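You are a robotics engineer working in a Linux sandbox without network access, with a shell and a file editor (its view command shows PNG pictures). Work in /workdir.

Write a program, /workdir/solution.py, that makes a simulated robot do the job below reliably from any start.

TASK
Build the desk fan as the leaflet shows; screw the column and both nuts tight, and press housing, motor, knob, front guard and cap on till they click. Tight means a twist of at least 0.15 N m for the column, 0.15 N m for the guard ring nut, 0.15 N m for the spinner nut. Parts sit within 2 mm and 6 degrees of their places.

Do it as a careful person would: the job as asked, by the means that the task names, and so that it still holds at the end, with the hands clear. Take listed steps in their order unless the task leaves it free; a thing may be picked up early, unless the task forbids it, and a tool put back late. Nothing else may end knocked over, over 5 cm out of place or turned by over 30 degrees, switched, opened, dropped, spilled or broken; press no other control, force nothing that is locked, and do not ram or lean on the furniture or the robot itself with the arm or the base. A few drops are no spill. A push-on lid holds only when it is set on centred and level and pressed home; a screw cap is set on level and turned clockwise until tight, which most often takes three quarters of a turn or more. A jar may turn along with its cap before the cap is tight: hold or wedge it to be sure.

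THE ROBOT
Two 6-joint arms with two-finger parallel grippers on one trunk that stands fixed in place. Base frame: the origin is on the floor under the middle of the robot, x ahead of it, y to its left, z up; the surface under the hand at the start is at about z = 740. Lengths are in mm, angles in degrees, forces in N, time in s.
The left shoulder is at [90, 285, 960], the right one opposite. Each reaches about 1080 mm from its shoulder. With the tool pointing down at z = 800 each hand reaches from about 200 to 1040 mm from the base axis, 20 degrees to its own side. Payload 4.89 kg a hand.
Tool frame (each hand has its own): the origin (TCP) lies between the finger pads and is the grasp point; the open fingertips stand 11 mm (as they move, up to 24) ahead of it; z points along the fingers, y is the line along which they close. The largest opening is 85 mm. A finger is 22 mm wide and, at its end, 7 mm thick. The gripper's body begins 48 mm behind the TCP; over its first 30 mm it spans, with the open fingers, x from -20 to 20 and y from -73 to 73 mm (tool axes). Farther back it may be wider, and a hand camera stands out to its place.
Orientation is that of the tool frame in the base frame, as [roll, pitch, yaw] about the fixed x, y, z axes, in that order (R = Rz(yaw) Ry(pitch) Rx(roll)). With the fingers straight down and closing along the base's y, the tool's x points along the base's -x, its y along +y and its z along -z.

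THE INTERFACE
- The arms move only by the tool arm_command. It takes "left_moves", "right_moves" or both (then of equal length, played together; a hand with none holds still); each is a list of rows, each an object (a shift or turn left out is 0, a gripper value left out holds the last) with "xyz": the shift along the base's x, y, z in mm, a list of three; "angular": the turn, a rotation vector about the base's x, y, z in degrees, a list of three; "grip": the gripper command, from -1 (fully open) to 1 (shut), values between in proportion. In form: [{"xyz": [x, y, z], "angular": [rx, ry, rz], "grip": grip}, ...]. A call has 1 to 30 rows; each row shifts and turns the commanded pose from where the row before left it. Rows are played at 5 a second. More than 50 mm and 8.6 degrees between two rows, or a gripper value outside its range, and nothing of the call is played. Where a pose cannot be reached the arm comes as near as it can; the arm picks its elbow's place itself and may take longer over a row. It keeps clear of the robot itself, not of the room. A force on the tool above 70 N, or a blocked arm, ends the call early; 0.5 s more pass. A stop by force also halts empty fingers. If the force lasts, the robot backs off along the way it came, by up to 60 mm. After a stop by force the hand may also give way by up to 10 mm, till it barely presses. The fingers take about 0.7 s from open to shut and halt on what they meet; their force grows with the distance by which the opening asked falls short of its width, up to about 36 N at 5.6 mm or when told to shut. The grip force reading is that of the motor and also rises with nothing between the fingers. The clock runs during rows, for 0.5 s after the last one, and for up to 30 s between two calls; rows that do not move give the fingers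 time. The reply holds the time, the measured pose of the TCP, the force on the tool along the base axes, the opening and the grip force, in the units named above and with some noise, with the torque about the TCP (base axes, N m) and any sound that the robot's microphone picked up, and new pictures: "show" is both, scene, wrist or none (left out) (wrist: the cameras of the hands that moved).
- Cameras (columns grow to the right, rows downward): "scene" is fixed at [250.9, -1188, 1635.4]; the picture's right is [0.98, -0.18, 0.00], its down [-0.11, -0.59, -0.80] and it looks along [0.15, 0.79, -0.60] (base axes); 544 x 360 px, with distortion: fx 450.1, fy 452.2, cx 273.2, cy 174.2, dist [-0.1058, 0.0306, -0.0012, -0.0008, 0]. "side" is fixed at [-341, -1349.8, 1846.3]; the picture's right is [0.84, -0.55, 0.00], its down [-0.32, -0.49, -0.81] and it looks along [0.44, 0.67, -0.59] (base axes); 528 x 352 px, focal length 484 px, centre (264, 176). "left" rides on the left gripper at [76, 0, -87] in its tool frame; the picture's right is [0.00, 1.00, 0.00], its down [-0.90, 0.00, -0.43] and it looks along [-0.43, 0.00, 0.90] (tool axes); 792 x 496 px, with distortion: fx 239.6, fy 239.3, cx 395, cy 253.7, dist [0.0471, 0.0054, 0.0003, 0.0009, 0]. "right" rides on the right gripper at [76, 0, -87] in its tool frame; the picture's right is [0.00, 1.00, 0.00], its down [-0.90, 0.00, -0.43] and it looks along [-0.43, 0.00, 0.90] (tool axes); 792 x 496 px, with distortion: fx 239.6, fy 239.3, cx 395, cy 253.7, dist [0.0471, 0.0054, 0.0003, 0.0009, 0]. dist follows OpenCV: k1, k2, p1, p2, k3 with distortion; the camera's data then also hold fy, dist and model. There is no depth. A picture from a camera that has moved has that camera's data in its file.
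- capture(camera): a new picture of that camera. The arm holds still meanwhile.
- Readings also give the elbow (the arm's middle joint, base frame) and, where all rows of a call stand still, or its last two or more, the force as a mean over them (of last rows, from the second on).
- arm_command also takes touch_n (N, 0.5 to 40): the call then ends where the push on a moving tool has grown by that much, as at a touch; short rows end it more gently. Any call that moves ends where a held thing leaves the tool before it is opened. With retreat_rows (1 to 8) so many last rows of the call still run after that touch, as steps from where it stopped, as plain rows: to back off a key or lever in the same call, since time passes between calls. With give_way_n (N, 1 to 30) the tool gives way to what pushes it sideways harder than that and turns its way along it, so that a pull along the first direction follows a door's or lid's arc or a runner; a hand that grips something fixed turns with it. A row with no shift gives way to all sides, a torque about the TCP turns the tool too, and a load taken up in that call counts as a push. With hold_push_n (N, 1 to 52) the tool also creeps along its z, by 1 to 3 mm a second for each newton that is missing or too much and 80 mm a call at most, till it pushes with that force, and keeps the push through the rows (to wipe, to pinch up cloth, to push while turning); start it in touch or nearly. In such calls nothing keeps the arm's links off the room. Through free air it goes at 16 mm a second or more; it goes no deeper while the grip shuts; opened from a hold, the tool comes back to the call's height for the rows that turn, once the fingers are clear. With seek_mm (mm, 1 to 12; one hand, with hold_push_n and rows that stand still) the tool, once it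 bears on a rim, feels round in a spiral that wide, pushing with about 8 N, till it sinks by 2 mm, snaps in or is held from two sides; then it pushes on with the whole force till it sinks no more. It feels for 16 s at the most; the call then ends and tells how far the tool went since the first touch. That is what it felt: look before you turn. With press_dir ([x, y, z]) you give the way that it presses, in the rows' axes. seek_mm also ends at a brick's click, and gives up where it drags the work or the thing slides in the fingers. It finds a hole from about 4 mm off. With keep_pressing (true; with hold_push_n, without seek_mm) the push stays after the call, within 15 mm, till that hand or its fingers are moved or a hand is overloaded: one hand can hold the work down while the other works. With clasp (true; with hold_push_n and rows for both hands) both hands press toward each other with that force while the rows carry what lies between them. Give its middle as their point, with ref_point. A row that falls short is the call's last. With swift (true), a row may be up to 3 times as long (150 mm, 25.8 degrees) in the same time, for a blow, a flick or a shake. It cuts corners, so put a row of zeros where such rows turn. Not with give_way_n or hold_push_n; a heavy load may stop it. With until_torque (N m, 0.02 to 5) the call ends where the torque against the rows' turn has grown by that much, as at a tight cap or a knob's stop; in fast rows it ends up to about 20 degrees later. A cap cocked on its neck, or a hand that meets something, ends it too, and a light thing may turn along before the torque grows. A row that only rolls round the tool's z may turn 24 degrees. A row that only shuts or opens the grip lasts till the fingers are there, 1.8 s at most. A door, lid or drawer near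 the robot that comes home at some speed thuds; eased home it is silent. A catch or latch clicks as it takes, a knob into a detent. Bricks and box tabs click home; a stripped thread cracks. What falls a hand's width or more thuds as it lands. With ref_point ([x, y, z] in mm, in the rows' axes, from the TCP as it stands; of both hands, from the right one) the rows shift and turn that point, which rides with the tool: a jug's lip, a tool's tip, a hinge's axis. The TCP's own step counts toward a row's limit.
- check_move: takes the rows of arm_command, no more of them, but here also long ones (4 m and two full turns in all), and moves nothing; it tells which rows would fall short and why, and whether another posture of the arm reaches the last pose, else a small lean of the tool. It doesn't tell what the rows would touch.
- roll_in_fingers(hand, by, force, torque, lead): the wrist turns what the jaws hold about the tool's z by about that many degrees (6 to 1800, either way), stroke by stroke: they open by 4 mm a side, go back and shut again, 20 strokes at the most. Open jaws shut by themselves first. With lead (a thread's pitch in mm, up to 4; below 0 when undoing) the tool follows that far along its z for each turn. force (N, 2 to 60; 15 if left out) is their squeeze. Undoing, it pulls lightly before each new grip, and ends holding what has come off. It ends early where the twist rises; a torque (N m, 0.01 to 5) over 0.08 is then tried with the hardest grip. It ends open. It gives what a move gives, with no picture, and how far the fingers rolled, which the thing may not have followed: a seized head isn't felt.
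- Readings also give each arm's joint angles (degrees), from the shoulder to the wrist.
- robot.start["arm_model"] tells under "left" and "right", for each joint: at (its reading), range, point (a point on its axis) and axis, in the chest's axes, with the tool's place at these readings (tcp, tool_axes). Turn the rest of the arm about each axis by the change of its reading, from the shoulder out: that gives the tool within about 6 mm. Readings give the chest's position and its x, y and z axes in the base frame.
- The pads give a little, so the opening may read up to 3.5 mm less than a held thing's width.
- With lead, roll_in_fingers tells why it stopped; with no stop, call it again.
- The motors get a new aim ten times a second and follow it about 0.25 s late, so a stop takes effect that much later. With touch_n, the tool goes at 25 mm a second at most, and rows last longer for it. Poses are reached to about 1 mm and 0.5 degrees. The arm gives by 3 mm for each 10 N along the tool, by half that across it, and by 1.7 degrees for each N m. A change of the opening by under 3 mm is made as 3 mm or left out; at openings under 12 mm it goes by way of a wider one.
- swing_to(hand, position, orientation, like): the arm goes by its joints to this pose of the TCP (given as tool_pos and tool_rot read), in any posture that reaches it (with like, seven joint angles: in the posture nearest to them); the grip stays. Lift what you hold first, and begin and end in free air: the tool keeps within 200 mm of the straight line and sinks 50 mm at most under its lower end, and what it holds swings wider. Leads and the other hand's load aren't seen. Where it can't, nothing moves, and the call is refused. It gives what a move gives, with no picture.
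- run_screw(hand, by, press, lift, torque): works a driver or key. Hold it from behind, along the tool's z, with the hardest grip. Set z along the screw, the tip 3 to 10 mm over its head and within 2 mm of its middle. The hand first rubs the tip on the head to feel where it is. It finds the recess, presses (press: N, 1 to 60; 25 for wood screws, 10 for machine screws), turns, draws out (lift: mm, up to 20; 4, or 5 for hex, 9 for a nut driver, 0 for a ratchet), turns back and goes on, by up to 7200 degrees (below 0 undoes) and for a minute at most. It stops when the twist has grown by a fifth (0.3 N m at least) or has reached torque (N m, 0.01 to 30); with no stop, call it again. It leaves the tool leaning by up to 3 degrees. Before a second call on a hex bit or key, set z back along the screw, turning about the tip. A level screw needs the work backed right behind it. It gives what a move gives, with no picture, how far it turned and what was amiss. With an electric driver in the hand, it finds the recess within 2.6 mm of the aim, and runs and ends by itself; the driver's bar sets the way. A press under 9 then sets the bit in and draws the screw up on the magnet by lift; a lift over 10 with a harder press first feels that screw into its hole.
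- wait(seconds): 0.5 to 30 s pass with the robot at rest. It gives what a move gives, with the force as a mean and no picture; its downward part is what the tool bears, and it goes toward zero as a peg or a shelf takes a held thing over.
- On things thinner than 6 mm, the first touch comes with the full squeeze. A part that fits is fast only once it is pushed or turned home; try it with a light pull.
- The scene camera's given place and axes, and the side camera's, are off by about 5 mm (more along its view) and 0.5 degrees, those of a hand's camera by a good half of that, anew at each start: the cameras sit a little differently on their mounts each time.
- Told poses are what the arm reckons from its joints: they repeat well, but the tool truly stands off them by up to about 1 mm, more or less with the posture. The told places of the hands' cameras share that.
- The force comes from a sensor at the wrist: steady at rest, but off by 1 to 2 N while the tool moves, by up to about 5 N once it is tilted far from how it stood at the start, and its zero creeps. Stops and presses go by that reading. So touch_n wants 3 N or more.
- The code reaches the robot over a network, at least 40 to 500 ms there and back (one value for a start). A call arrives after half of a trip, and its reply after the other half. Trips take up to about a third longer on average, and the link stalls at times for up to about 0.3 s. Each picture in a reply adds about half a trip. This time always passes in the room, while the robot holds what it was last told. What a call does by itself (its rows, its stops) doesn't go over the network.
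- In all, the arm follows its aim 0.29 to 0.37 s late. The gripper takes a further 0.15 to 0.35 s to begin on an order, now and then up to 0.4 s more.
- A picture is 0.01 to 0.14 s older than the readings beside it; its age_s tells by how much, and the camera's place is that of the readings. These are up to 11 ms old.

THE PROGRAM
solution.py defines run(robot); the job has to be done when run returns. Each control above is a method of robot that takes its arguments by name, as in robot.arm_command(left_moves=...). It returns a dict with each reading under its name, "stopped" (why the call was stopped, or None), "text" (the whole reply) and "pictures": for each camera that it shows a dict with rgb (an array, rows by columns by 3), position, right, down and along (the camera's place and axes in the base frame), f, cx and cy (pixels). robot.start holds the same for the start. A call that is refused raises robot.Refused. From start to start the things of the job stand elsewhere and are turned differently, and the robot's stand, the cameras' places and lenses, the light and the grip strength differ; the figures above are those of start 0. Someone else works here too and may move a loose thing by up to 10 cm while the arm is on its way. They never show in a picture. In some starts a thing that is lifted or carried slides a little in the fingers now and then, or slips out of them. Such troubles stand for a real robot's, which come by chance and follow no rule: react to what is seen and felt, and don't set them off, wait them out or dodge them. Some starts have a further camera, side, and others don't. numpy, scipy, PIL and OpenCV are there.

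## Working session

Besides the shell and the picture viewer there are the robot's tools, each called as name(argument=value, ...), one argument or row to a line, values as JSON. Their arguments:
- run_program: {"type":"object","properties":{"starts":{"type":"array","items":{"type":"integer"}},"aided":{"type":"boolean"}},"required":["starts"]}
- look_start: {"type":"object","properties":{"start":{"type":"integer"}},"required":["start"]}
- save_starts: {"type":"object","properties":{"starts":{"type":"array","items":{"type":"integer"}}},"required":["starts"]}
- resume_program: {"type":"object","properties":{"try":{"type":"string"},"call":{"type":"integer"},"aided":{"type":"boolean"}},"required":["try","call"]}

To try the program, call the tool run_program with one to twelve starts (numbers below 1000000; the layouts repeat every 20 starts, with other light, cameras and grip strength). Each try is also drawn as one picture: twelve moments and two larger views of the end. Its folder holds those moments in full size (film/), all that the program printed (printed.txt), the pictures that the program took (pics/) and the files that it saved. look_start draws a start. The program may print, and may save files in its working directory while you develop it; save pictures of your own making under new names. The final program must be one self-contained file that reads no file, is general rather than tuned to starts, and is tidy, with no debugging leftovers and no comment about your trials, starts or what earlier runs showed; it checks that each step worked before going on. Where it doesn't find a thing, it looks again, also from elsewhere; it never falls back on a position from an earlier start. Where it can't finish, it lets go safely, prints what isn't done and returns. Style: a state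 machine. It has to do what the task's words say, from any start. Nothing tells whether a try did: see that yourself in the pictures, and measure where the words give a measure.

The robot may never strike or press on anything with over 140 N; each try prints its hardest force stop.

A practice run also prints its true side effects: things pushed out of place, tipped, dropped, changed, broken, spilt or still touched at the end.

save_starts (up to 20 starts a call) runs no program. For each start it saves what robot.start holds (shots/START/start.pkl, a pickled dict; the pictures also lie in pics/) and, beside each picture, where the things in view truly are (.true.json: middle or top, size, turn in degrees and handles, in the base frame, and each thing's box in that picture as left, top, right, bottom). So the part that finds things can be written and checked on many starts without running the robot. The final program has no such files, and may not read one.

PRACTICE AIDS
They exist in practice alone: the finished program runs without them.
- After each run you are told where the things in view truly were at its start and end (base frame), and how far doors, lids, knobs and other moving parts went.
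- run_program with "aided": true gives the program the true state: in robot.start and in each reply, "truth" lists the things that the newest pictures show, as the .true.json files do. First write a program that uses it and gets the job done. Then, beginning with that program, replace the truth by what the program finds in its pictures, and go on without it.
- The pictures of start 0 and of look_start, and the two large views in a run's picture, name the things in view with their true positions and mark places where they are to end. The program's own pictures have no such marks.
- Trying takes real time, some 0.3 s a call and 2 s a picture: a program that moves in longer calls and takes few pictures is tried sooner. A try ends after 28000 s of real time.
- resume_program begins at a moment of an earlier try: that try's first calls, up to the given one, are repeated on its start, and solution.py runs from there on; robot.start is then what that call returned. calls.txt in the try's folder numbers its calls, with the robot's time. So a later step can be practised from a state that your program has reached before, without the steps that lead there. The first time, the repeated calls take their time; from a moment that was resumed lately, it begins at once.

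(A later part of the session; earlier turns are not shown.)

```bash
cd /workdir; cat runs/020_start12/log.txt | cut -c1-220 | sed -n 1,400p | awk 'NR>25' | head -230
```

```text
      c66 l 5x {'touch_n': 5} p[570.3, 206.1, 772.4] r[-179.8, -0.2, -84.8] F[0.3, 0.1, 0.6] T[0.01, 0.06, 0.01] g72.4
      c67 l 1x {} p[570.1, 206.1, 772.2] r[-180.0, -0.3, -84.6] F[0.4, 0.5, 0.2] T[-0.08, 0.1, 0.01] g56.1
    v027 inhand d [-0.1, 0.02, -0.0] yaw -0.3 sup 0.53 sight 0.65 err [-0.2, 0.4] tyaw 95.0 tilt 0 foot 740.0
[0] carry c68 t153 real 83 
    v028 locate fan ok at [597.5, 47.7] yaw -2.8 moved 0.1 sup 0.98 sight 0.91 col 1.00 cam [1.0, -2.0, 160.0] err [-0.5, -0.3] tyaw -3.0 tilt 0 foot 740.0
    v029 inhand d [-0.55, -2.24, 0.01] yaw 0.0 sup 1.00 sight 0.63 err [-0.0, 0.2] tyaw -3.0 tilt 0 foot 767.0
  SETBACK the ballast weight has slid in the fingers
[0] recover c72 t163 real 90 
      c76 l 11x {'touch_n': 4} p[639.3, 260.2, 772.3] r[179.9, -0.1, 179.8] F[0.9, 0.0, 0.5] T[-0.02, 0.17, 0.02] g56.1 stopped in row 11 (left hand): the force on the tool changed by as much as was asked; the commanded 
      c77 l 1x {} p[639.3, 260.2, 772.4] r[179.9, -0.1, 179.8] F[0.7, -0.4, 0.4] T[0.05, 0.11, 0.02] g70.4
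[0] search c79 t176 real 95 
      c80 l 1x {} p[639.1, 260.0, 822.8] r[179.9, 0.0, 179.9] F[0.3, 0.1, 0.2] T[-0.01, 0.06, -0.01] g85.3
      c94 r 1x {} p[429.6, -350.3, 1090.5] r[-179.9, 0.3, -179.7] F[-0.1, 0.1, 0.5] T[-0.02, -0.01, 0.0] g85.3
    stock [('fan', 'u', [596.0, 47.0], 0.44), ('weight', 'u', [642.0, 259.0], 0.83), ('weight', 'u', [516.0, 309.0], 0.78), ('switch', 'u', [492.0, 79.0], 0.17), ('y pack', 'u', [620.0, 343.0], 0.66), (' cover', 'u', [76
[0] choose c106 t223 real 125 
[0] inspect c106 t223 real 125 
      c108 l 1x {} p[429.9, 350.4, 1090.3] r[-179.8, 0.0, -179.7] F[0.6, -0.3, -0.2] T[0.04, 0.1, 0.01] g72.4
    v042 locate fan ok at [597.6, 47.7] yaw -2.9 moved 1.3 sup 0.98 sight 0.92 col 1.00 cam [0.0, -1.0, 160.0] err [-0.4, -0.3] tyaw -3.0 tilt 0 foot 740.0
    v043 locate ballast weight ok at [643.3, 259.7] yaw 0.1 moved 1.1 sup 0.80 sight 1.00 col 1.00 cam [1.0, -3.0, 155.0] err [0.3, -0.3] tyaw 0.0 tilt 0 foot 740.0
[0] pick c112 t241 real 134 left ballast weight tilt 0 aside None
      c114 l 5x {'touch_n': 5} p[640.6, 259.7, 773.3] r[-179.9, 0.0, -179.9] F[-0.1, -0.7, 0.4] T[0.1, 0.0, 0.02] g72.4
      c115 l 1x {} p[640.5, 259.6, 773.4] r[-179.9, 0.0, -179.9] F[-0.4, -0.7, 0.3] T[0.11, -0.03, 0.0] g56.1
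    v044 inhand d [0.51, -0.34, 0.0] yaw 0.4 sup 0.43 sight 0.65 err [0.3, -0.5] tyaw 0.0 tilt 0 foot 740.0
[0] carry c116 t248 real 138 
    v045 locate fan ok at [597.7, 47.7] yaw -2.8 moved 0.1 sup 0.98 sight 0.91 col 1.00 cam [1.0, -2.0, 160.0] err [-0.3, -0.3] tyaw -3.0 tilt 0 foot 740.0
    v046 inhand d [0.06, 1.38, 0.0] yaw 0.6 sup 1.00 sight 0.65 err [0.4, 0.0] tyaw -3.0 tilt 0 foot 767.0
  SETBACK the ballast weight has slid in the fingers
[0] recover c120 t255 real 144 
      c124 l 11x {'touch_n': 4} p[640.0, 260.3, 773.4] r[-179.9, 0.0, 179.9] F[-0.4, 0.8, 0.2] T[-0.11, -0.05, 0.03] g56.1 stopped in row 11 (left hand): the force on the tool changed by as much as was asked; the command
      c125 l 1x {} p[640.0, 260.3, 773.4] r[-179.9, 0.0, 179.9] F[-0.4, 0.6, 0.1] T[-0.08, -0.04, 0.02] g70.4
[0] search c127 t268 real 151 
      c128 l 1x {} p[639.6, 260.2, 823.7] r[-179.9, 0.0, 179.9] F[-0.4, -0.5, -0.6] T[0.08, -0.04, -0.01] g85.3
      c142 r 1x {} p[429.2, -349.5, 1089.6] r[-179.9, 0.1, -179.8] F[0.0, -0.3, 0.6] T[0.04, 0.0, 0.0] g85.3
    stock [('fan', 'u', [596.0, 47.0], 0.44), ('weight', 'u', [642.0, 259.0], 0.82), ('weight', 'u', [516.0, 309.0], 0.79), ('switch', 'u', [492.0, 79.0], 0.17), ('y pack', 'u', [620.0, 343.0], 0.66), (' cover', 'u', [76
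[0] choose c154 t315 real 180 
[0] inspect c154 t315 real 180 
      c156 l 1x {} p[429.8, 349.3, 1090.5] r[179.9, 0.1, 179.9] F[-0.7, 0.7, -0.6] T[-0.1, -0.09, -0.01] g72.4
    v059 locate fan ok at [597.7, 47.8] yaw -2.8 moved 1.4 sup 0.98 sight 0.92 col 1.00 cam [1.0, -1.0, 160.0] err [-0.3, -0.2] tyaw -3.0 tilt 0 foot 740.0
    v060 locate ballast weight ok at [642.9, 260.0] yaw -0.1 moved 1.1 sup 0.76 sight 1.00 col 1.00 cam [0.0, -3.0, 155.0] err [-0.1, 0.0] tyaw 0.0 tilt 0 foot 740.0
[0] pick c160 t335 real 187 left ballast weight tilt 0 aside None
      c163 l 5x {'touch_n': 5} p[639.9, 260.1, 772.8] r[-179.8, -0.1, 179.8] F[-0.7, 0.8, -0.7] T[-0.1, -0.09, 0.01] g72.4
      c164 l 1x {} p[639.8, 260.1, 772.8] r[-179.9, -0.1, 179.8] F[-0.6, 0.6, -0.6] T[-0.08, -0.07, 0.0] g56.1
    v061 inhand d [0.33, -0.17, 0.0] yaw 0.5 sup 0.43 sight 0.65 err [-0.1, 0.0] tyaw 0.0 tilt 0 foot 740.0
[0] carry c165 t342 real 191 
    v062 locate fan ok at [597.7, 47.9] yaw -2.9 moved 0.1 sup 0.98 sight 0.91 col 1.00 cam [2.0, -1.0, 160.0] err [-0.3, -0.1] tyaw -3.0 tilt 0 foot 740.0
    v063 inhand d [0.32, 1.33, 0.0] yaw 0.4 sup 1.00 sight 0.63 err [-0.4, 0.1] tyaw -3.0 tilt 0 foot 767.0
  SETBACK the ballast weight has slid in the fingers
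[0] recover c169 t350 real 196 
      c173 l 10x {'touch_n': 4} p[638.9, 259.9, 772.9] r[-179.8, 0.2, 180.0] F[0.1, -0.6, 0.0] T[0.12, 0.05, 0.02] g56.1 stopped in row 10 (left hand): the force on the tool changed by as much as was asked; the commanded
      c174 l 1x {} p[639.0, 259.9, 773.0] r[-179.7, -0.2, 180.0] F[-0.8, 0.1, 0.3] T[-0.01, -0.1, 0.0] g70.4
[0] search c176 t363 real 202 
      c177 l 1x {} p[639.6, 260.1, 823.1] r[-179.7, -0.3, 180.0] F[0.1, -0.3, -0.1] T[0.04, 0.04, -0.02] g85.3
      c191 r 1x {} p[429.7, -350.1, 1090.0] r[179.8, 0.0, -179.9] F[-0.2, -0.2, 0.8] T[0.03, -0.03, 0.0] g85.3
    stock [('fan', 'u', [596.0, 47.0], 0.45), ('weight', 'u', [642.0, 259.0], 0.82), ('weight', 'u', [516.0, 309.0], 0.78), ('switch', 'u', [492.0, 77.0], 0.18), ('y pack', 'u', [620.0, 343.0], 0.66), (' cover', 'u', [76
[0] choose c203 t410 real 227 
[0] inspect c203 t410 real 227 
      c205 l 1x {} p[429.5, 349.9, 1090.0] r[-179.9, 0.0, 180.0] F[0.2, 0.8, -0.4] T[-0.11, 0.02, 0.0] g72.4
    v076 locate fan ok at [597.5, 47.7] yaw -2.8 moved 1.2 sup 0.98 sight 0.91 col 1.00 cam [1.0, -1.0, 160.0] err [-0.5, -0.3] tyaw -3.0 tilt 0 foot 740.0
    v077 locate ballast weight ok at [642.2, 259.3] yaw 0.2 moved 0.4 sup 0.63 sight 1.00 col 1.00 cam [2.0, -2.0, 155.0] err [0.2, -0.7] tyaw 0.0 tilt 0 foot 740.0
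[0] pick c209 t430 real 233 left ballast weight tilt 0 aside None
      c211 l 5x {'touch_n': 5} p[639.3, 259.5, 773.3] r[179.9, -0.1, 179.9] F[0.0, -0.2, 0.0] T[0.04, 0.02, 0.01] g72.4
      c212 l 1x {} p[639.2, 259.4, 773.4] r[179.9, -0.1, 179.9] F[0.0, 0.2, -0.2] T[-0.01, 0.03, -0.01] g56.1
    v078 inhand d [0.85, 0.63, 0.0] yaw 0.1 sup 0.45 sight 0.67 err [0.2, 0.5] tyaw 0.0 tilt 0 foot 740.0
[0] carry c213 t437 real 236 
    v079 locate fan ok at [597.4, 47.7] yaw -2.8 moved 0.1 sup 0.98 sight 0.91 col 1.00 cam [1.0, -1.0, 159.0] err [-0.6, -0.3] tyaw -3.0 tilt 0 foot 740.0
    v080 inhand d [0.69, 2.17, 0.01] yaw 0.0 sup 1.00 sight 0.63 err [0.1, 0.2] tyaw -3.0 tilt 0 foot 767.0
  SETBACK the ballast weight has slid in the fingers
[0] recover c217 t445 real 240 
      c221 l 11x {'touch_n': 4} p[640.0, 260.1, 773.3] r[179.9, 0.1, -180.0] F[-0.1, 0.3, -0.8] T[0.03, -0.02, -0.01] g56.1 stopped in row 11 (left hand): the force on the tool changed by as much as was asked; the comman
      c222 l 1x {} p[640.0, 260.1, 773.3] r[179.9, 0.1, -180.0] F[-0.5, 0.3, -0.4] T[-0.05, -0.06, 0.0] g70.4
[0] search c224 t457 real 245 
      c225 l 1x {} p[639.1, 260.3, 823.2] r[-179.6, 0.2, -180.0] F[-0.7, -0.8, -0.8] T[0.13, -0.08, -0.01] g85.3
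      c239 r 1x {} p[429.4, -349.7, 1090.0] r[-180.0, 0.0, -179.9] F[-0.5, -0.4, 0.1] T[0.08, -0.07, -0.01] g85.3
    stock [('fan', 'u', [596.0, 47.0], 0.44), ('weight', 'u', [642.0, 259.0], 0.82), ('weight', 'u', [516.0, 309.0], 0.79), ('switch', 'u', [492.0, 79.0], 0.17), ('y pack', 'u', [620.0, 343.0], 0.66), (' cover', 'u', [76
[0] choose c251 t505 real 268 
[0] inspect c251 t505 real 268 
      c253 l 1x {} p[430.1, 349.9, 1089.9] r[-180.0, 0.0, 180.0] F[-0.1, 0.1, -0.3] T[-0.01, -0.02, -0.01] g72.4
    v093 locate fan ok at [597.6, 48.0] yaw -2.8 moved 1.5 sup 0.98 sight 0.92 col 1.00 cam [0.0, -2.0, 160.0] err [-0.4, -0.0] tyaw -3.0 tilt 0 foot 740.0
    v094 locate ballast weight ok at [642.7, 259.9] yaw 0.1 moved 0.9 sup 0.78 sight 1.00 col 1.00 cam [1.0, -3.0, 155.0] err [-0.3, -0.1] tyaw 0.0 tilt 0 foot 740.0
[0] pick c257 t524 real 273 left ballast weight tilt 0 aside None
      c259 l 5x {'touch_n': 5} p[639.6, 260.7, 773.4] r[179.9, 0.2, -179.8] F[-0.5, -0.2, 0.3] T[0.05, -0.06, 0.0] g72.4
      c260 l 1x {} p[639.5, 260.7, 773.6] r[-180.0, 0.1, -179.8] F[-0.7, 0.3, -0.1] T[-0.03, -0.06, 0.01] g56.1
    v095 inhand d [0.49, 0.12, -0.0] yaw 0.9 sup 0.53 sight 0.65 err [-0.3, 0.7] tyaw 0.0 tilt 0 foot 740.0
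[0] carry c261 t530 real 276 
    v096 locate fan ok at [597.6, 48.0] yaw -2.8 moved 0.1 sup 0.98 sight 0.91 col 1.00 cam [2.0, -1.0, 160.0] err [-0.4, -0.0] tyaw -3.0 tilt 0 foot 740.0
    v097 inhand d [0.2, 0.21, 0.0] yaw 0.5 sup 1.00 sight 0.65 err [-0.3, 0.1] tyaw -3.0 tilt 0 foot 767.0
[0] insert c265 t538 real 280 
      c266 l 4x {'touch_n': 4} p[626.7, 47.1, 789.5] r[-180.0, -0.1, 177.1] F[0.1, -0.1, -1.1] T[0.01, 0.03, 0.01] g56.1
      c271 l 8x {'touch_n': 4} p[626.7, 45.8, 777.6] r[180.0, -0.1, 177.5] F[-0.2, 0.7, 0.0] T[-0.08, -0.02, 0.02] g56.1 stopped in row 8 (left hand): the force on the tool changed by as much as was asked; the commanded 
[0] release c271 t546 real 284 h 4.0 (start 4 home 4)
      c272 l 1x {} p[626.7, 45.8, 777.7] r[180.0, -0.1, 177.5] F[-0.5, 0.6, -0.2] T[-0.09, -0.05, 0.02] g62.6
[0] verify c273 t549 real 285 
    v098 locate fan ok at [597.5, 47.5] yaw -2.8 moved 0.5 sup 0.95 sight 0.87 col 1.00 cam [1.0, -1.0, 162.0] err [-0.5, -0.5] tyaw -3.0 tilt 0 foot 740.0
[1] choose c275 t551 real 286 
[1] inspect c275 t551 real 286 
      c276 l 1x {} p[673.1, 45.1, 815.9] r[180.0, -0.1, 177.5] F[-0.3, 0.4, -0.8] T[-0.08, -0.03, 0.01] g72.4
    v099 locate ballast weight ok at [516.3, 308.6] yaw 106.7 moved 0.5 sup 0.98 sight 1.00 col 1.00 cam [-0.0, -1.0, 155.0] err [-0.7, 0.6] tyaw -73.0 tilt 0 foot 740.0
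[1] pick c278 t557 real 288 left ballast weight tilt 0 aside None
      c280 l 5x {'touch_n': 5} p[517.7, 305.2, 772.3] r[-180.0, -0.2, 106.3] F[-0.6, -0.4, 0.2] T[0.05, -0.05, 0.02] g72.4
      c281 l 1x {} p[517.8, 305.1, 772.4] r[-179.9, -0.2, 106.3] F[0.0, -0.6, 0.1] T[0.08, 0.01, 0.01] g56.1
    v100 inhand d [0.13, -0.58, 0.0] yaw -0.0 sup 0.48 sight 0.63 err [-0.4, -0.3] tyaw -73.0 tilt 0 foot 740.0
[1] carry c282 t564 real 291 
    v101 locate fan ok at [597.6, 47.7] yaw -2.8 moved 0.2 sup 0.95 sight 0.87 col 1.00 cam [1.0, -1.0, 162.0] err [-0.4, -0.3] tyaw -3.0 tilt 0 foot 740.0
    v102 inhand d [-0.58, -0.5, 0.0] yaw -0.7 sup 0.87 sight 0.65 err [-0.3, 0.5] tyaw -3.0 tilt 0 foot 767.0
[1] insert c286 t572 real 296 
      c287 l 4x {'touch_n': 4} p[569.2, 49.0, 788.3] r[-179.9, 0.3, 177.2] F[0.4, 0.6, -1.2] T[-0.08, 0.06, 0.01] g56.1
      c288 l 8x {'touch_n': 4} p[569.0, 48.7, 776.4] r[-180.0, 0.1, 177.2] F[0.2, -0.5, -1.0] T[0.07, 0.0, -0.01] g56.1 stopped in row 8 (left hand): the force on the tool changed by as much as was asked; the commanded p
[1] release c288 t576 real 297 h 4.0 (start 4 home 4)
      c289 l 1x {} p[569.0, 48.7, 776.4] r[-180.0, 0.2, 177.2] F[-0.3, 0.0, -1.2] T[0.01, -0.04, 0.0] g62.6
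[1] verify c290 t580 real 298 
    v103 locate fan ok at [597.5, 47.9] yaw -2.7 moved 0.4 sup 0.88 sight 0.83 col 1.00 cam [2.0, -2.0, 164.0] err [-0.5, -0.1] tyaw -3.0 tilt 0 foot 740.0
[2] choose c292 t582 real 300 
[2] inspect c292 t582 real 300 
      c293 l 1x {} p[673.5, 43.8, 818.2] r[180.0, 0.0, 177.2] F[-0.3, 0.4, -1.0] T[-0.07, -0.04, -0.01] g36.4
    v104 locate speed switch ok at [493.4, 79.0] yaw 59.5 moved 0.9 sup 0.94 sight 1.00 col 0.99 cam [-1.0, -2.0, 155.0] err [-0.6, -0.0] tyaw 150.0 tilt 0 foot 740.0
[2] pick c295 t588 real 301 left speed switch tilt 0 aside None
      c297 l 8x {'touch_n': 5} p[496.1, 77.1, 779.4] r[-179.7, -0.3, 149.3] F[-0.9, -0.4, -0.7] T[0.04, -0.09, 0.02] g36.4
      c298 l 1x {} p[496.1, 77.1, 779.5] r[-179.7, -0.3, 149.3] F[-0.9, 0.0, -0.4] T[-0.01, -0.09, 0.01] g20.1
    v105 inhand d [-0.52, -0.48, -0.0] yaw -0.5 sup 0.87 sight 0.42 err [0.2, -0.4] tyaw 149.0 tilt 0 foot 740.0
[2] carry c299 t594 real 304 
    v106 locate fan ok at [597.7, 47.8] yaw -2.9 moved 0.2 sup 0.91 sight 0.83 col 1.00 cam [-1.0, 0.0, 163.0] err [-0.3, -0.2] tyaw -3.0 tilt 0 foot 740.0
    v107 inhand d [-0.59, -0.0, -0.0] yaw -0.0 sup 0.56 sight 0.44 err [0.1, 0.5] tyaw 87.0 tilt 0 foot 767.0
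[2] insert c303 t601 real 308 
      c304 l 4x {'touch_n': 4} p[595.9, 8.3, 795.6] r[180.0, -0.1, 87.1] F[-0.1, -0.2, -0.2] T[0.03, 0.0, 0.0] g20.1
      c306 l 8x {'touch_n': 4} p[595.5, 8.9, 783.3] r[180.0, -0.1, 87.6] F[-0.2, -0.5, -0.5] T[0.06, -0.03, 0.01] g20.1 stopped in row 8 (left hand): the force on the tool changed by as much as was asked; the commanded p
[2] release c306 t606 real 310 h 3.8 (start 4 home 4)
      c307 l 1x {} p[595.5, 8.9, 783.3] r[180.0, -0.1, 87.6] F[-0.1, -0.5, -1.2] T[0.07, 0.0, 0.01] g29.9
[2] verify c308 t608 real 311 
    v108 locate fan ok at [597.8, 47.8] yaw -2.8 moved 0.3 sup 0.87 sight 0.80 col 1.00 cam [-1.0, -1.0, 165.0] err [-0.2, -0.2] tyaw -3.0 tilt 0 foot 740.0
[3] choose c310 t611 real 312 
[3] inspect c310 t611 real 312 
      c311 l 1x {} p[594.9, -28.2, 818.7] r[180.0, -0.1, 87.6] F[0.3, -0.5, -0.8] T[0.08, 0.08, 0.0] g50.0
    v109 locate battery pack ok at [621.0, 343.4] yaw 14.9 moved 0.6 sup 0.88 sight 1.00 col 1.00 cam [0.0, -0.0, 154.0] err [-0.0, 0.4] tyaw -75.0 tilt 0 foot 740.0
[3] pick c314 t622 real 316 left battery pack tilt 0 aside None
      c317 l 4x {'touch_n': 5} p[629.1, 346.3, 780.8] r[-179.8, -0.2, -165.0] F[0.0, -0.3, -0.3] T[0.04, 0.01, 0.01] g50.0
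      c318 l 1x {} p[629.1, 346.5, 780.9] r[-180.0, -0.2, -165.0] F[0.0, -0.2, -0.2] T[0.06, -0.02, -0.01] g34.0
    v110 inhand d [-0.8, 0.05, -0.0] yaw -1.5 sup 0.56 sight 0.56 err [-0.2, 0.3] tyaw -75.0 tilt 0 foot 740.0
[3] carry c319 t630 real 318 
    v111 locate fan ok at [597.7, 47.7] yaw -2.7 moved 0.1 sup 0.83 sight 0.80 col 1.00 cam [2.0, 1.0, 164.0] err [-0.3, -0.3] tyaw -3.0 tilt 0 foot 740.0
    v112 inhand d [-3.13, 39.53, 0.15] yaw -0.0 sup 0.32 sight 0.58 err [-0.5, 1.1] tyaw -3.0 tilt 0 foot 767.0
  SETBACK the battery pack has slid in the fingers
[3] recover c323 t638 real 323 
      c327 l 10x {'touch_n': 4} p[542.1, 268.5, 780.9] r[-179.8, -0.3, -89.9] F[0.2, -0.2, 0.6] T[0.04, 0.02, 0.0] g34.0 stopped in row 10 (left hand): the force on the tool changed by as much as was asked; the commanded
      c328 l 1x {} p[542.1, 268.5, 780.9] r[-179.8, -0.3, -89.9] F[-0.2, -0.6, -0.4] T[0.09, -0.01, 0.01] g47.9
[3] search c330 t650 real 327 
      c331 l 1x {} p[541.6, 268.7, 830.8] r[-179.8, -0.3, -89.9] F[0.2, -0.5, -0.7] T[0.07, 0.04, -0.01] g84.7
      c345 r 1x {} p[429.4, -350.1, 1090.2] r[-179.9, 0.1, -179.9] F[-0.7, -0.5, 1.1] T[0.08, -0.1, 0.0] g85.3
    stock [('fan', 'u', [596.0, 47.0], 0.54), ('y pack', 'u', [542.0, 259.0], 0.64), (' cover', 'u', [760.0, 143.0], 0.57), ('d knob', 'u', [692.0, -3.0], 0.64), ('column', 'u', [512.0, 375.0], 0.4), ('ousing', 'u', [538
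[3] choose c357 t697 real 351 
[3] inspect c357 t697 real 351 
      c359 l 1x {} p[429.7, 349.5, 1089.8] r[-180.0, -0.2, 179.6] F[0.1, -0.9, -0.3] T[0.14, 0.03, -0.01] g50.0
    v125 locate fan ok at [597.8, 47.6] yaw -2.7 moved 1.4 sup 0.83 sight 0.81 col 1.00 cam [0.0, 0.0, 165.0] err [-0.2, -0.4] tyaw -3.0 tilt 0 foot 740.0
    v126 locate battery pack ok at [542.9, 259.5] yaw 90.4 moved 0.6 sup 0.83 sight 1.00 col 1.00 cam [2.0, 1.0, 155.0] err [-0.1, -0.5] tyaw 0.0 tilt 0 foot 740.0
[3] pick c363 t715 real 357 left battery pack tilt 0 aside None
      c365 l 4x {'touch_n': 5} p[542.7, 268.4, 780.7] r[-179.9, 0.0, -89.3] F[0.6, 0.2, 0.4] T[-0.03, 0.1, 0.01] g50.0
      c366 l 1x {} p[542.7, 268.4, 781.0] r[-179.9, 0.0, -89.3] F[0.5, 0.4, 1.2] T[-0.06, 0.11, 0.01] g34.0
    v127 inhand d [-0.99, -0.79, 0.0] yaw 1.3 sup 0.63 sight 0.56 err [-0.1, -0.5] tyaw 0.0 tilt 0 foot 740.0
[3] carry c367 t722 real 359 
    v128 locate fan ok at [597.7, 47.7] yaw -2.7 moved 0.1 sup 0.82 sight 0.81 col 1.00 cam [2.0, 0.0, 165.0] err [-0.3, -0.3] tyaw -3.0 tilt 0 foot 740.0
    v129 inhand d [-1.69, -0.44, 0.0] yaw -0.7 sup 0.39 sight 0.58 err [-0.9, 0.2] tyaw -3.0 tilt 0 foot 767.0
[3] insert c371 t728 real 363 
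      c372 l 4x {'touch_n': 4} p[599.6, 89.1, 796.2] r[180.0, 0.0, -93.0] F[-0.1, 0.0, 0.4] T[0.02, -0.01, 0.01] g34.0
      c375 l 8x {'touch_n': 4} p[599.5, 89.2, 784.9] r[-180.0, 0.0, -92.9] F[1.3, 0.4, 0.0] T[-0.08, 0.19, 0.02] g34.0 stopped in row 8 (left hand): the force on the tool changed by as much as was asked; the commanded po
[3] release c375 t734 real 366 h 3.9 (start 4 home 4)
      c376 l 1x {} p[599.5, 89.2, 785.0] r[-180.0, 0.0, -92.9] F[0.9, 0.4, 0.1] T[-0.05, 0.15, 0.02] g43.9
[3] verify c377 t737 real 366 
    v130 locate fan ok at [597.6, 47.5] yaw -2.6 moved 0.1 sup 0.79 sight 0.77 col 1.00 cam [2.0, -0.0, 167.0] err [-0.4, -0.5] tyaw -3.0 tilt 0 foot 740.0
[4] choose c379 t739 real 368 
[4] inspect c379 t739 real 368 
      c380 l 1x {} p[601.1, 123.3, 820.3] r[-180.0, 0.0, -92.9] F[0.3, -0.6, -0.3] T[0.1, 0.05, 0.02] g52.7
    v131 locate base cover ok at [762.2, 142.4] yaw -168.6 moved 1.8 sup 0.72 sight 0.85 col 1.00 cam [0.0, 1.0, 166.0] err [0.2, -0.6] tyaw -168.0 tilt 0 foot 740.0
[4] pick c382 t744 real 370 left base cover tilt 0 aside None
      c384 l 5x {'touch_n': 5} p[762.7, 142.4, 785.5] r[179.9, 0.0, -93.9] F[-0.3, -0.3, -0.2] T[0.06, -0.03, 0.01] g52.7
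      c385 l 1x {} p[762.6, 142.4, 785.6] r[179.9, 0.0, -93.9] F[-0.7, -0.4, 1.2] T[0.08, 0.09, 0.0] g36.4
    v132 inhand d [-0.45, -0.62, -0.0] yaw -1.1 sup 0.89 sight 0.63 err [-0.5, -0.6] tyaw -168.0 tilt 0 foot 740.0
[4] carry c386 t751 real 372 
    v133 locate fan ok at [597.5, 47.7] yaw -2.5 moved 0.2 sup 0.84 sight 0.59 col 0.98 cam [-3.0, -0.0, 201.0] err [-0.5, -0.3] tyaw -3.0 tilt 0 foot 740.0
    v134 inhand d [-0.29, 0.3, -0.0] yaw -0.8 sup 0.86 sight 0.65 err [-0.5, 0.8] tyaw -2.0 tilt 0 foot 798.0
[4] insert c391 t766 real 379 
      c392 l 4x {'touch_n': 4} p[597.3, 47.8, 832.6] r[180.0, -0.1, 72.3] F[0.0, -0.1, -0.2] T[0.02, 0.01, 0.03] g36.4
      c397 l 19x {'touch_n': 4} p[598.1, 48.1, 809.1] r[-179.9, 0.4, 72.3] F[-0.3, 1.1, -1.1] T[-0.05, 0.11, 0.0] g36.4 stopped in row 15 (left hand): the force on the tool changed by as much as was asked; the commanded 
      c398 l 3x {'hold_push_n': 8, 'seek_mm': 4} p[595.0, 51.9, 798.7] r[179.9, 0.7, 70.6] F[1.0, 0.3, -0.5] T[0.0, 0.16, 0.0] g35.4 the left tool went since the first touch: [-3.0, 3.9, -1.1] stopped in row 3 (left hand
      c399 l 2x {'touch_n': 4} p[595.1, 51.7, 798.7] r[180.0, 0.7, 70.6] F[1.6, 0.5, -0.1] T[-0.03, 0.19, 0.0] g35.4 stopped in row 2 (left hand): the force on the tool changed by as much as was asked; the commanded pose
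[4] release c399 t784 real 390 h 13.1 (start 14 home 14)
      c400 l 1x {} p[595.1, 51.7, 798.7] r[179.9, 0.7, 70.6] F[1.0, -0.1, -0.9] T[0.01, 0.14, 0.01] g47.3
[4] verify c401 t787 real 391 
    v135 locate fan ok at [595.4, 50.9] yaw 1.0 moved 4.0 sup 0.75 sight 0.82 col 0.99 cam [1.0, -4.0, 183.0] err [-0.6, -0.1] tyaw -2.0 tilt 0 foot 740.0
[5] choose c403 t790 real 393 
[5] inspect c403 t790 real 393 
      c405 r 1x {} p[429.6, -349.9, 1090.3] r[-179.7, 0.0, -179.9] F[-0.8, -0.7, 0.5] T[0.12, -0.11, -0.01] g37.7
    v136 locate fan ok at [595.4, 50.3] yaw 52.7 moved 0.6 sup 0.83 sight 0.82 col 1.00 cam [0.0, -3.0, 183.0] err [-0.6, -0.7] tyaw -2.0 tilt 0 foot 740.0
    v137 locate speed knob ok at [693.7, -1.4] yaw -0.6 moved 1.9 sup 0.75 sight 1.00 col 1.00 cam [2.0, -2.0, 152.0] err [0.7, -0.4] tyaw -102.0 tilt 0 foot 740.0
[5] pick c409 t806 real 398 right speed knob tilt 0 aside None
      c412 r 5x {'touch_n': 5} p[693.1, -1.4, 770.8] r[179.9, -0.3, 179.2] F[-0.2, -0.2, 1.4] T[0.04, -0.03, 0.02] g37.7
      c413 r 1x {} p[693.1, -1.4, 770.8] r[179.9, -0.3, 179.2] F[-0.3, -0.3, 1.6] T[0.05, -0.04, 0.01] g21.8
    v138 inhand d [0.57, -0.8, 0.0] yaw 0.0 sup 0.71 sight 0.50 err [0.7, 0.6] tyaw -102.0 tilt 0 foot 740.0
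[5] carry c414 t814 real 401 
    v139 locate fan ok at [595.2, 50.8] yaw 52.6 moved 0.5 sup 0.73 sight 0.82 col 1.00 cam [2.0, -3.0, 183.0] err [-0.8, -0.2] tyaw -2.0 tilt 0 foot 740.0
    v140 inhand d [0.27, -0.11, 0.0] yaw 0.2 sup 0.86 sight 0.50 err [0.1, 0.2] tyaw -124.0 tilt 0 foot 797.0
[5] insert c418 t820 real 406 
      c419 r 4x {'touch_n': 4} p[623.9, 29.2, 816.6] r[-179.8, 0.1, 157.6] F[-0.1, -0.4, 1.3] T[0.06, -0.02, 0.01] g21.8
      c424 r 7x {'touch_n': 4} p[623.0, 29.2, 804.7] r[-179.8, 0.1, 157.6] F[-0.6, -0.7, 3.9] T[0.09, -0.04, 0.02] g21.8
[5] press c424 t828 real 410 h 33.9 (start 35.5 home 34)
      c425 r 6x {'hold_push_n': 18} p[623.2, 29.2, 804.6] r[-180.0, 0.1, 157.7] F[-4.5, -3.5, 18.4] T[0.11, 0.03, 0.07] g21.8
      c426 r 6x {'hold_push_n': 28} p[623.4, 29.4, 804.6] r[180.0, 0.3, 157.7] F[-3.9, -3.4, 26.5] T[0.01, 0.07, 0.09] g21.8
      c427 r 6x {'hold_push_n': 38} p[623.8, 29.0, 804.7] r[179.8, 0.6, 157.8] F[-6.7, -2.4, 36.5] T[-0.07, 0.1, 0.04] g21.8
  SETBACK the speed knob does not click
[5] recover c427 t833 real 418 
      c435 r 11x {'touch_n': 4} p[462.4, 221.4, 771.0] r[-179.8, 0.4, 150.0] F[-0.3, -0.5, 1.4] T[0.11, -0.06, 0.02] g21.8 stopped in row 11 (right hand): the force on the tool changed by as much as was asked; the comman
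      c436 r 1x {} p[462.4, 221.4, 771.0] r[-179.8, 0.4, 150.0] F[0.0, -0.8, 1.0] T[0.12, 0.0, 0.02] g36.4
[5] search c437 t850 real 432 
      c439 l 1x {} p[430.1, 349.9, 1089.9] r[179.9, 0.2, -180.0] F[1.0, -0.4, 0.2] T[0.06, 0.16, 0.01] g85.3
      c453 r 1x {} p[430.1, -349.6, 1089.7] r[-179.9, -0.3, 179.9] F[0.2, -0.1, 0.8] T[0.03, 0.03, 0.0] g85.3
    stock [('fan', 'u', [594.0, 51.0], 0.55), ('d knob', 'u', [460.0, 217.0], 0.75), ('column', 'u', [512.0, 375.0], 0.42), ('ousing', 'u', [538.0, -151.0], 0.81), ('motor', 'u', [534.0, -257.0], 0.66), (' guard', 'u', [
[5] choose c465 t903 real 457 
[5] inspect c465 t903 real 457 
      c467 l 1x {} p[429.3, 349.7, 1090.1] r[179.9, 0.0, 180.0] F[0.3, -1.7, -0.9] T[0.24, 0.06, 0.01] g38.1
    v153 locate fan ok at [595.8, 51.5] yaw 0.2 moved 1.3 sup 0.76 sight 0.84 col 1.00 cam [1.0, 1.0, 183.0] err [-0.2, -0.5] tyaw -2.0 tilt 0 foot 740.0
    v154 locate speed knob ok at [460.8, 218.0] yaw -2.0 moved 1.0 sup 0.93 sight 1.00 col 1.00 cam [1.0, -3.0, 151.0] err [-0.2, -0.0] tyaw -131.0 tilt 0 foot 740.0
[5] pick c471 t922 real 462 left speed knob tilt 0 aside None
      c473 l 5x {'touch_n': 5} p[460.5, 218.1, 770.6] r[179.9, 0.2, 178.1] F[1.0, -0.6, -0.2] T[0.07, 0.16, 0.02] g38.1
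      c474 l 1x {} p[460.5, 218.1, 770.7] r[179.9, 0.2, 178.1] F[1.1, -0.7, 0.1] T[0.1, 0.17, 0.02] g22.1
    v155 inhand d [0.26, 0.28, -0.0] yaw -0.0 sup 0.62 sight 0.46 err [-0.2, 0.1] tyaw -131.0 tilt 0 foot 740.0
[5] carry c475 t928 real 464 
    v156 locate fan ok at [595.9, 51.6] yaw 1.5 moved 0.2 sup 0.73 sight 0.83 col 1.00 cam [-1.0, -2.0, 183.0] err [-0.1, -0.4] tyaw -2.0 tilt 0 foot 740.0
    v157 inhand d [0.14, 0.74, 0.0] yaw -0.0 sup 0.71 sight 0.50 err [-0.0, -0.2] tyaw 156.0 tilt 0 foot 797.0
[5] insert c479 t936 real 470 
      c480 l 4x {'touch_n': 4} p[596.0, 15.8, 816.5] r[180.0, 0.0, 105.1] F[0.1, -0.8, -0.4] T[0.11, 0.04, 0.02] g22.1
      c481 l 7x {'touch_n': 4} p[595.8, 15.7, 806.1] r[180.0, 0.0, 105.1] F[1.0, -0.5, 0.0] T[0.08, 0.15, 0.02] g22.1 stopped in row 7 (left hand): the force on the tool changed by as much as was asked; the commanded pos
[5] press c481 t940 real 471 h 35.4 (start 35.5 home 34)
```

View /workdir/start0/pics/000_scene.png

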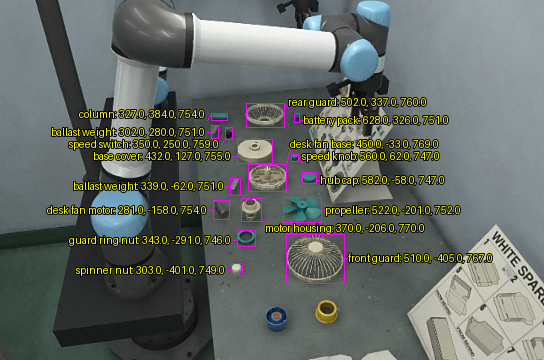

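```bash
cd /workdir; grep -n "" runs/020_start12/log.txt | awk -F: '$1>255' | grep -E "locate|inhand|SETBACK|release|press|tighten|screw|seek" | sed -E 's/^[0-9]+: *//; s/ cam \[[^]]*\]//; s/ tilt 0//; s/ r\[[^]]*\]//' | cut -c1-170 | head -60
```

```text
[5] release c482 t942 real 473 h 33.8 (start 35.5 home 34)
v158 locate fan ok at [596.0, 51.8] yaw 0.1 moved 0.4 sup 0.78 sight 0.81 col 1.00 err [-1.0, 0.8] tyaw -1.0 foot 740.0
v159 locate column ok at [512.9, 376.1] yaw 0.3 moved 1.2 sup 0.94 sight 1.00 col 1.00 err [-0.1, 0.1] tyaw -111.0 foot 740.0
v160 inhand d [-1.4, 0.33, -0.01] yaw -0.0 sup 0.42 sight 0.72 err [-0.1, 0.1] tyaw -110.0 foot 740.0
v161 locate fan ok at [596.0, 51.2] yaw -0.0 moved 0.5 sup 0.93 sight 0.93 col 1.00 err [-1.0, 0.2] tyaw -1.0 foot 740.0
v162 inhand d [-0.75, 0.54, -0.0] yaw 0.0 sup 0.64 sight 0.69 err [-0.2, -0.1] tyaw -110.0 foot 813.0
[6] screw c503 t981 real 489 h 47.3 (start 47.3 home 44)
[6] tighten c526 t1041 real 524 h 44.1 (start 47.3 home 44)
[6] release c530 t1048 real 527 h 44.1 (start 47.3 home 44)
v163 locate fan ok at [597.0, 52.2] yaw -0.9 moved 1.1 sup 0.69 sight 0.83 col 1.00 err [-0.0, 0.2] tyaw -2.0 foot 740.0
v164 locate fan ok at [597.2, 51.9] yaw -1.0 moved 0.4 sup 0.71 sight 0.84 col 1.00 err [0.2, -0.1] tyaw -2.0 foot 740.0
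v165 locate motor housing ok at [538.5, -150.3] yaw 7.2 moved 0.7 sup 0.95 sight 1.00 col 1.00 err [0.5, -0.3] tyaw 95.0 foot 740.0
v166 inhand d [0.91, -0.3, 0.0] yaw -1.0 sup 0.82 sight 0.61 err [0.4, 0.3] tyaw 95.0 foot 740.0
v167 locate fan ok at [597.0, 51.8] yaw -0.8 moved 0.2 sup 0.78 sight 0.94 col 1.00 err [-0.0, -0.2] tyaw -2.0 foot 740.0
v168 inhand d [0.72, 0.04, -0.0] yaw 1.8 sup 0.74 sight 0.62 err [0.1, 0.2] tyaw 102.0 foot 864.0
[7] press c555 t1095 real 546 h 100.1 (start 100.5 home 99)
[7] release c557 t1098 real 548 h 95.2 (start 100.5 home 99)
v169 locate fan ok at [597.0, 51.6] yaw 5.8 moved 0.3 sup 0.87 sight 1.00 col 1.00 err [0.0, -0.4] tyaw -2.0 foot 740.0
v170 locate motor ok at [534.1, -255.1] yaw -1.1 moved 1.9 sup 0.56 sight 1.00 col 1.00 err [0.1, -0.1] tyaw -109.0 foot 740.0
v171 inhand d [-0.49, -0.11, 0.0] yaw 0.1 sup 0.81 sight 0.72 err [0.1, -0.1] tyaw -109.0 foot 740.0
v172 locate fan ok at [597.1, 51.5] yaw 12.7 moved 0.1 sup 0.85 sight 1.00 col 1.00 err [0.1, -0.5] tyaw -2.0 foot 740.0
v173 inhand d [-0.72, -0.22, -0.0] yaw 0.0 sup 0.88 sight 0.72 err [-0.8, 0.7] tyaw -103.0 foot 913.0
c580 r 3x {'hold_push_n': 8, 'seek_mm': 4} p[597.6, 52.0, 926.4] F[-0.8, -0.3, 2.1] T[0.04, -0.07, 0.02] g27.5 the right tool went since the first touch: [0.0, 0.0, -23.0
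[8] press c582 t1142 real 567 h 133.2 (start 133 home 132)
[8] release c584 t1146 real 570 h 132.1 (start 133 home 132)
v174 locate fan ok at [597.2, 51.6] yaw 6.8 moved 0.2 sup 0.78 sight 1.00 col 1.00 err [0.2, -0.4] tyaw -2.0 foot 740.0
v175 locate fan ok at [597.2, 51.8] yaw 8.3 moved 0.2 sup 0.65 sight 1.00 col 1.00 err [0.2, -0.2] tyaw -2.0 foot 740.0
v176 locate rear guard ok at [757.6, 356.9] yaw -4.3 moved 1.1 sup 0.95 sight 0.90 col 0.94 err [-0.4, -0.1] tyaw -103.0 foot 740.0
v177 inhand d [0.2, 0.03, 0.0] yaw 1.8 sup 0.87 sight 0.67 err [-0.4, -0.2] tyaw -103.0 foot 740.0
v178 locate fan ok at [597.0, 52.4] yaw 14.4 moved 0.7 sup 0.69 sight 1.00 col 1.00 err [0.0, 0.4] tyaw -2.0 foot 740.0
v179 inhand d [0.01, 0.45, -0.0] yaw 2.4 sup 0.75 sight 0.67 err [-0.0, -0.4] tyaw -105.0 foot 924.0
[9] release c611 t1197 real 590 h 144.0 (start 144 home 144)
v180 locate fan NONE at [597.2, 51.8] yaw 8.3 moved 0.0 sup 0.62 sight 0.85 col 0.30 err [0.2, -0.2] tyaw -2.0 foot 740.0
v181 locate fan NONE at [597.2, 51.8] yaw 8.3 moved 0.0 sup 0.67 sight 0.86 col 0.14 err [0.2, -0.2] tyaw -2.0 foot 740.0
SETBACK the fan is not where it was
v194 locate fan NONE at [596.5, 51.0] yaw 0.0 moved 0.0 sup 0.51 sight 0.88 col 0.46 err [-0.5, -1.0] tyaw -2.0 foot 740.0
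v195 locate fan NONE at [596.5, 51.0] yaw 0.0 moved 0.0 sup 0.61 sight 0.88 col 0.25 err [-0.5, -1.0] tyaw -2.0 foot 740.0
SETBACK the fan is not where it was
v208 locate fan NONE at [596.5, 51.0] yaw 0.0 moved 0.0 sup 0.61 sight 0.88 col 0.41 err [-0.5, -1.0] tyaw -2.0 foot 740.0
v209 locate fan NONE at [596.5, 51.0] yaw 0.0 moved 0.0 sup 0.61 sight 0.88 col 0.21 err [-0.5, -1.0] tyaw -2.0 foot 740.0
SETBACK the fan is not where it was
v222 locate fan NONE at [596.5, 51.0] yaw 0.0 moved 0.0 sup 0.62 sight 0.88 col 0.38 err [-0.5, -1.0] tyaw -2.0 foot 740.0
v223 locate fan NONE at [596.5, 51.0] yaw 0.0 moved 0.0 sup 0.57 sight 0.88 col 0.28 err [-0.5, -1.0] tyaw -2.0 foot 740.0
SETBACK the fan is not where it was
v236 locate fan NONE at [596.5, 51.0] yaw 0.0 moved 0.0 sup 0.56 sight 0.88 col 0.42 err [-0.5, -1.0] tyaw -2.0 foot 740.0
v237 locate fan NONE at [596.5, 51.0] yaw 0.0 moved 0.0 sup 0.60 sight 0.88 col 0.28 err [-0.5, -1.0] tyaw -2.0 foot 740.0
SETBACK the fan is not where it was
v250 locate fan NONE at [596.5, 51.0] yaw 0.0 moved 0.0 sup 0.61 sight 0.88 col 0.42 err [-0.5, -1.0] tyaw -2.0 foot 740.0
v251 locate fan NONE at [596.5, 51.0] yaw 0.0 moved 0.0 sup 0.63 sight 0.88 col 0.27 err [-0.5, -1.0] tyaw -2.0 foot 740.0
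SETBACK the fan is not where it was
v264 locate fan NONE at [596.5, 51.0] yaw 0.0 moved 0.0 sup 0.61 sight 0.88 col 0.41 err [-0.5, -1.0] tyaw -2.0 foot 740.0
v265 locate fan NONE at [596.5, 51.0] yaw 0.0 moved 0.0 sup 0.58 sight 0.88 col 0.26 err [-0.5, -1.0] tyaw -2.0 foot 740.0
SETBACK the fan is not where it was
v278 locate fan NONE at [596.5, 51.0] yaw 0.0 moved 0.0 sup 0.55 sight 0.88 col 0.43 err [-0.5, -1.0] tyaw -2.0 foot 740.0
v279 locate fan NONE at [596.5, 51.0] yaw 0.0 moved 0.0 sup 0.49 sight 0.88 col 0.30 err [-0.5, -1.0] tyaw -2.0 foot 740.0
SETBACK the fan is not where it was
```

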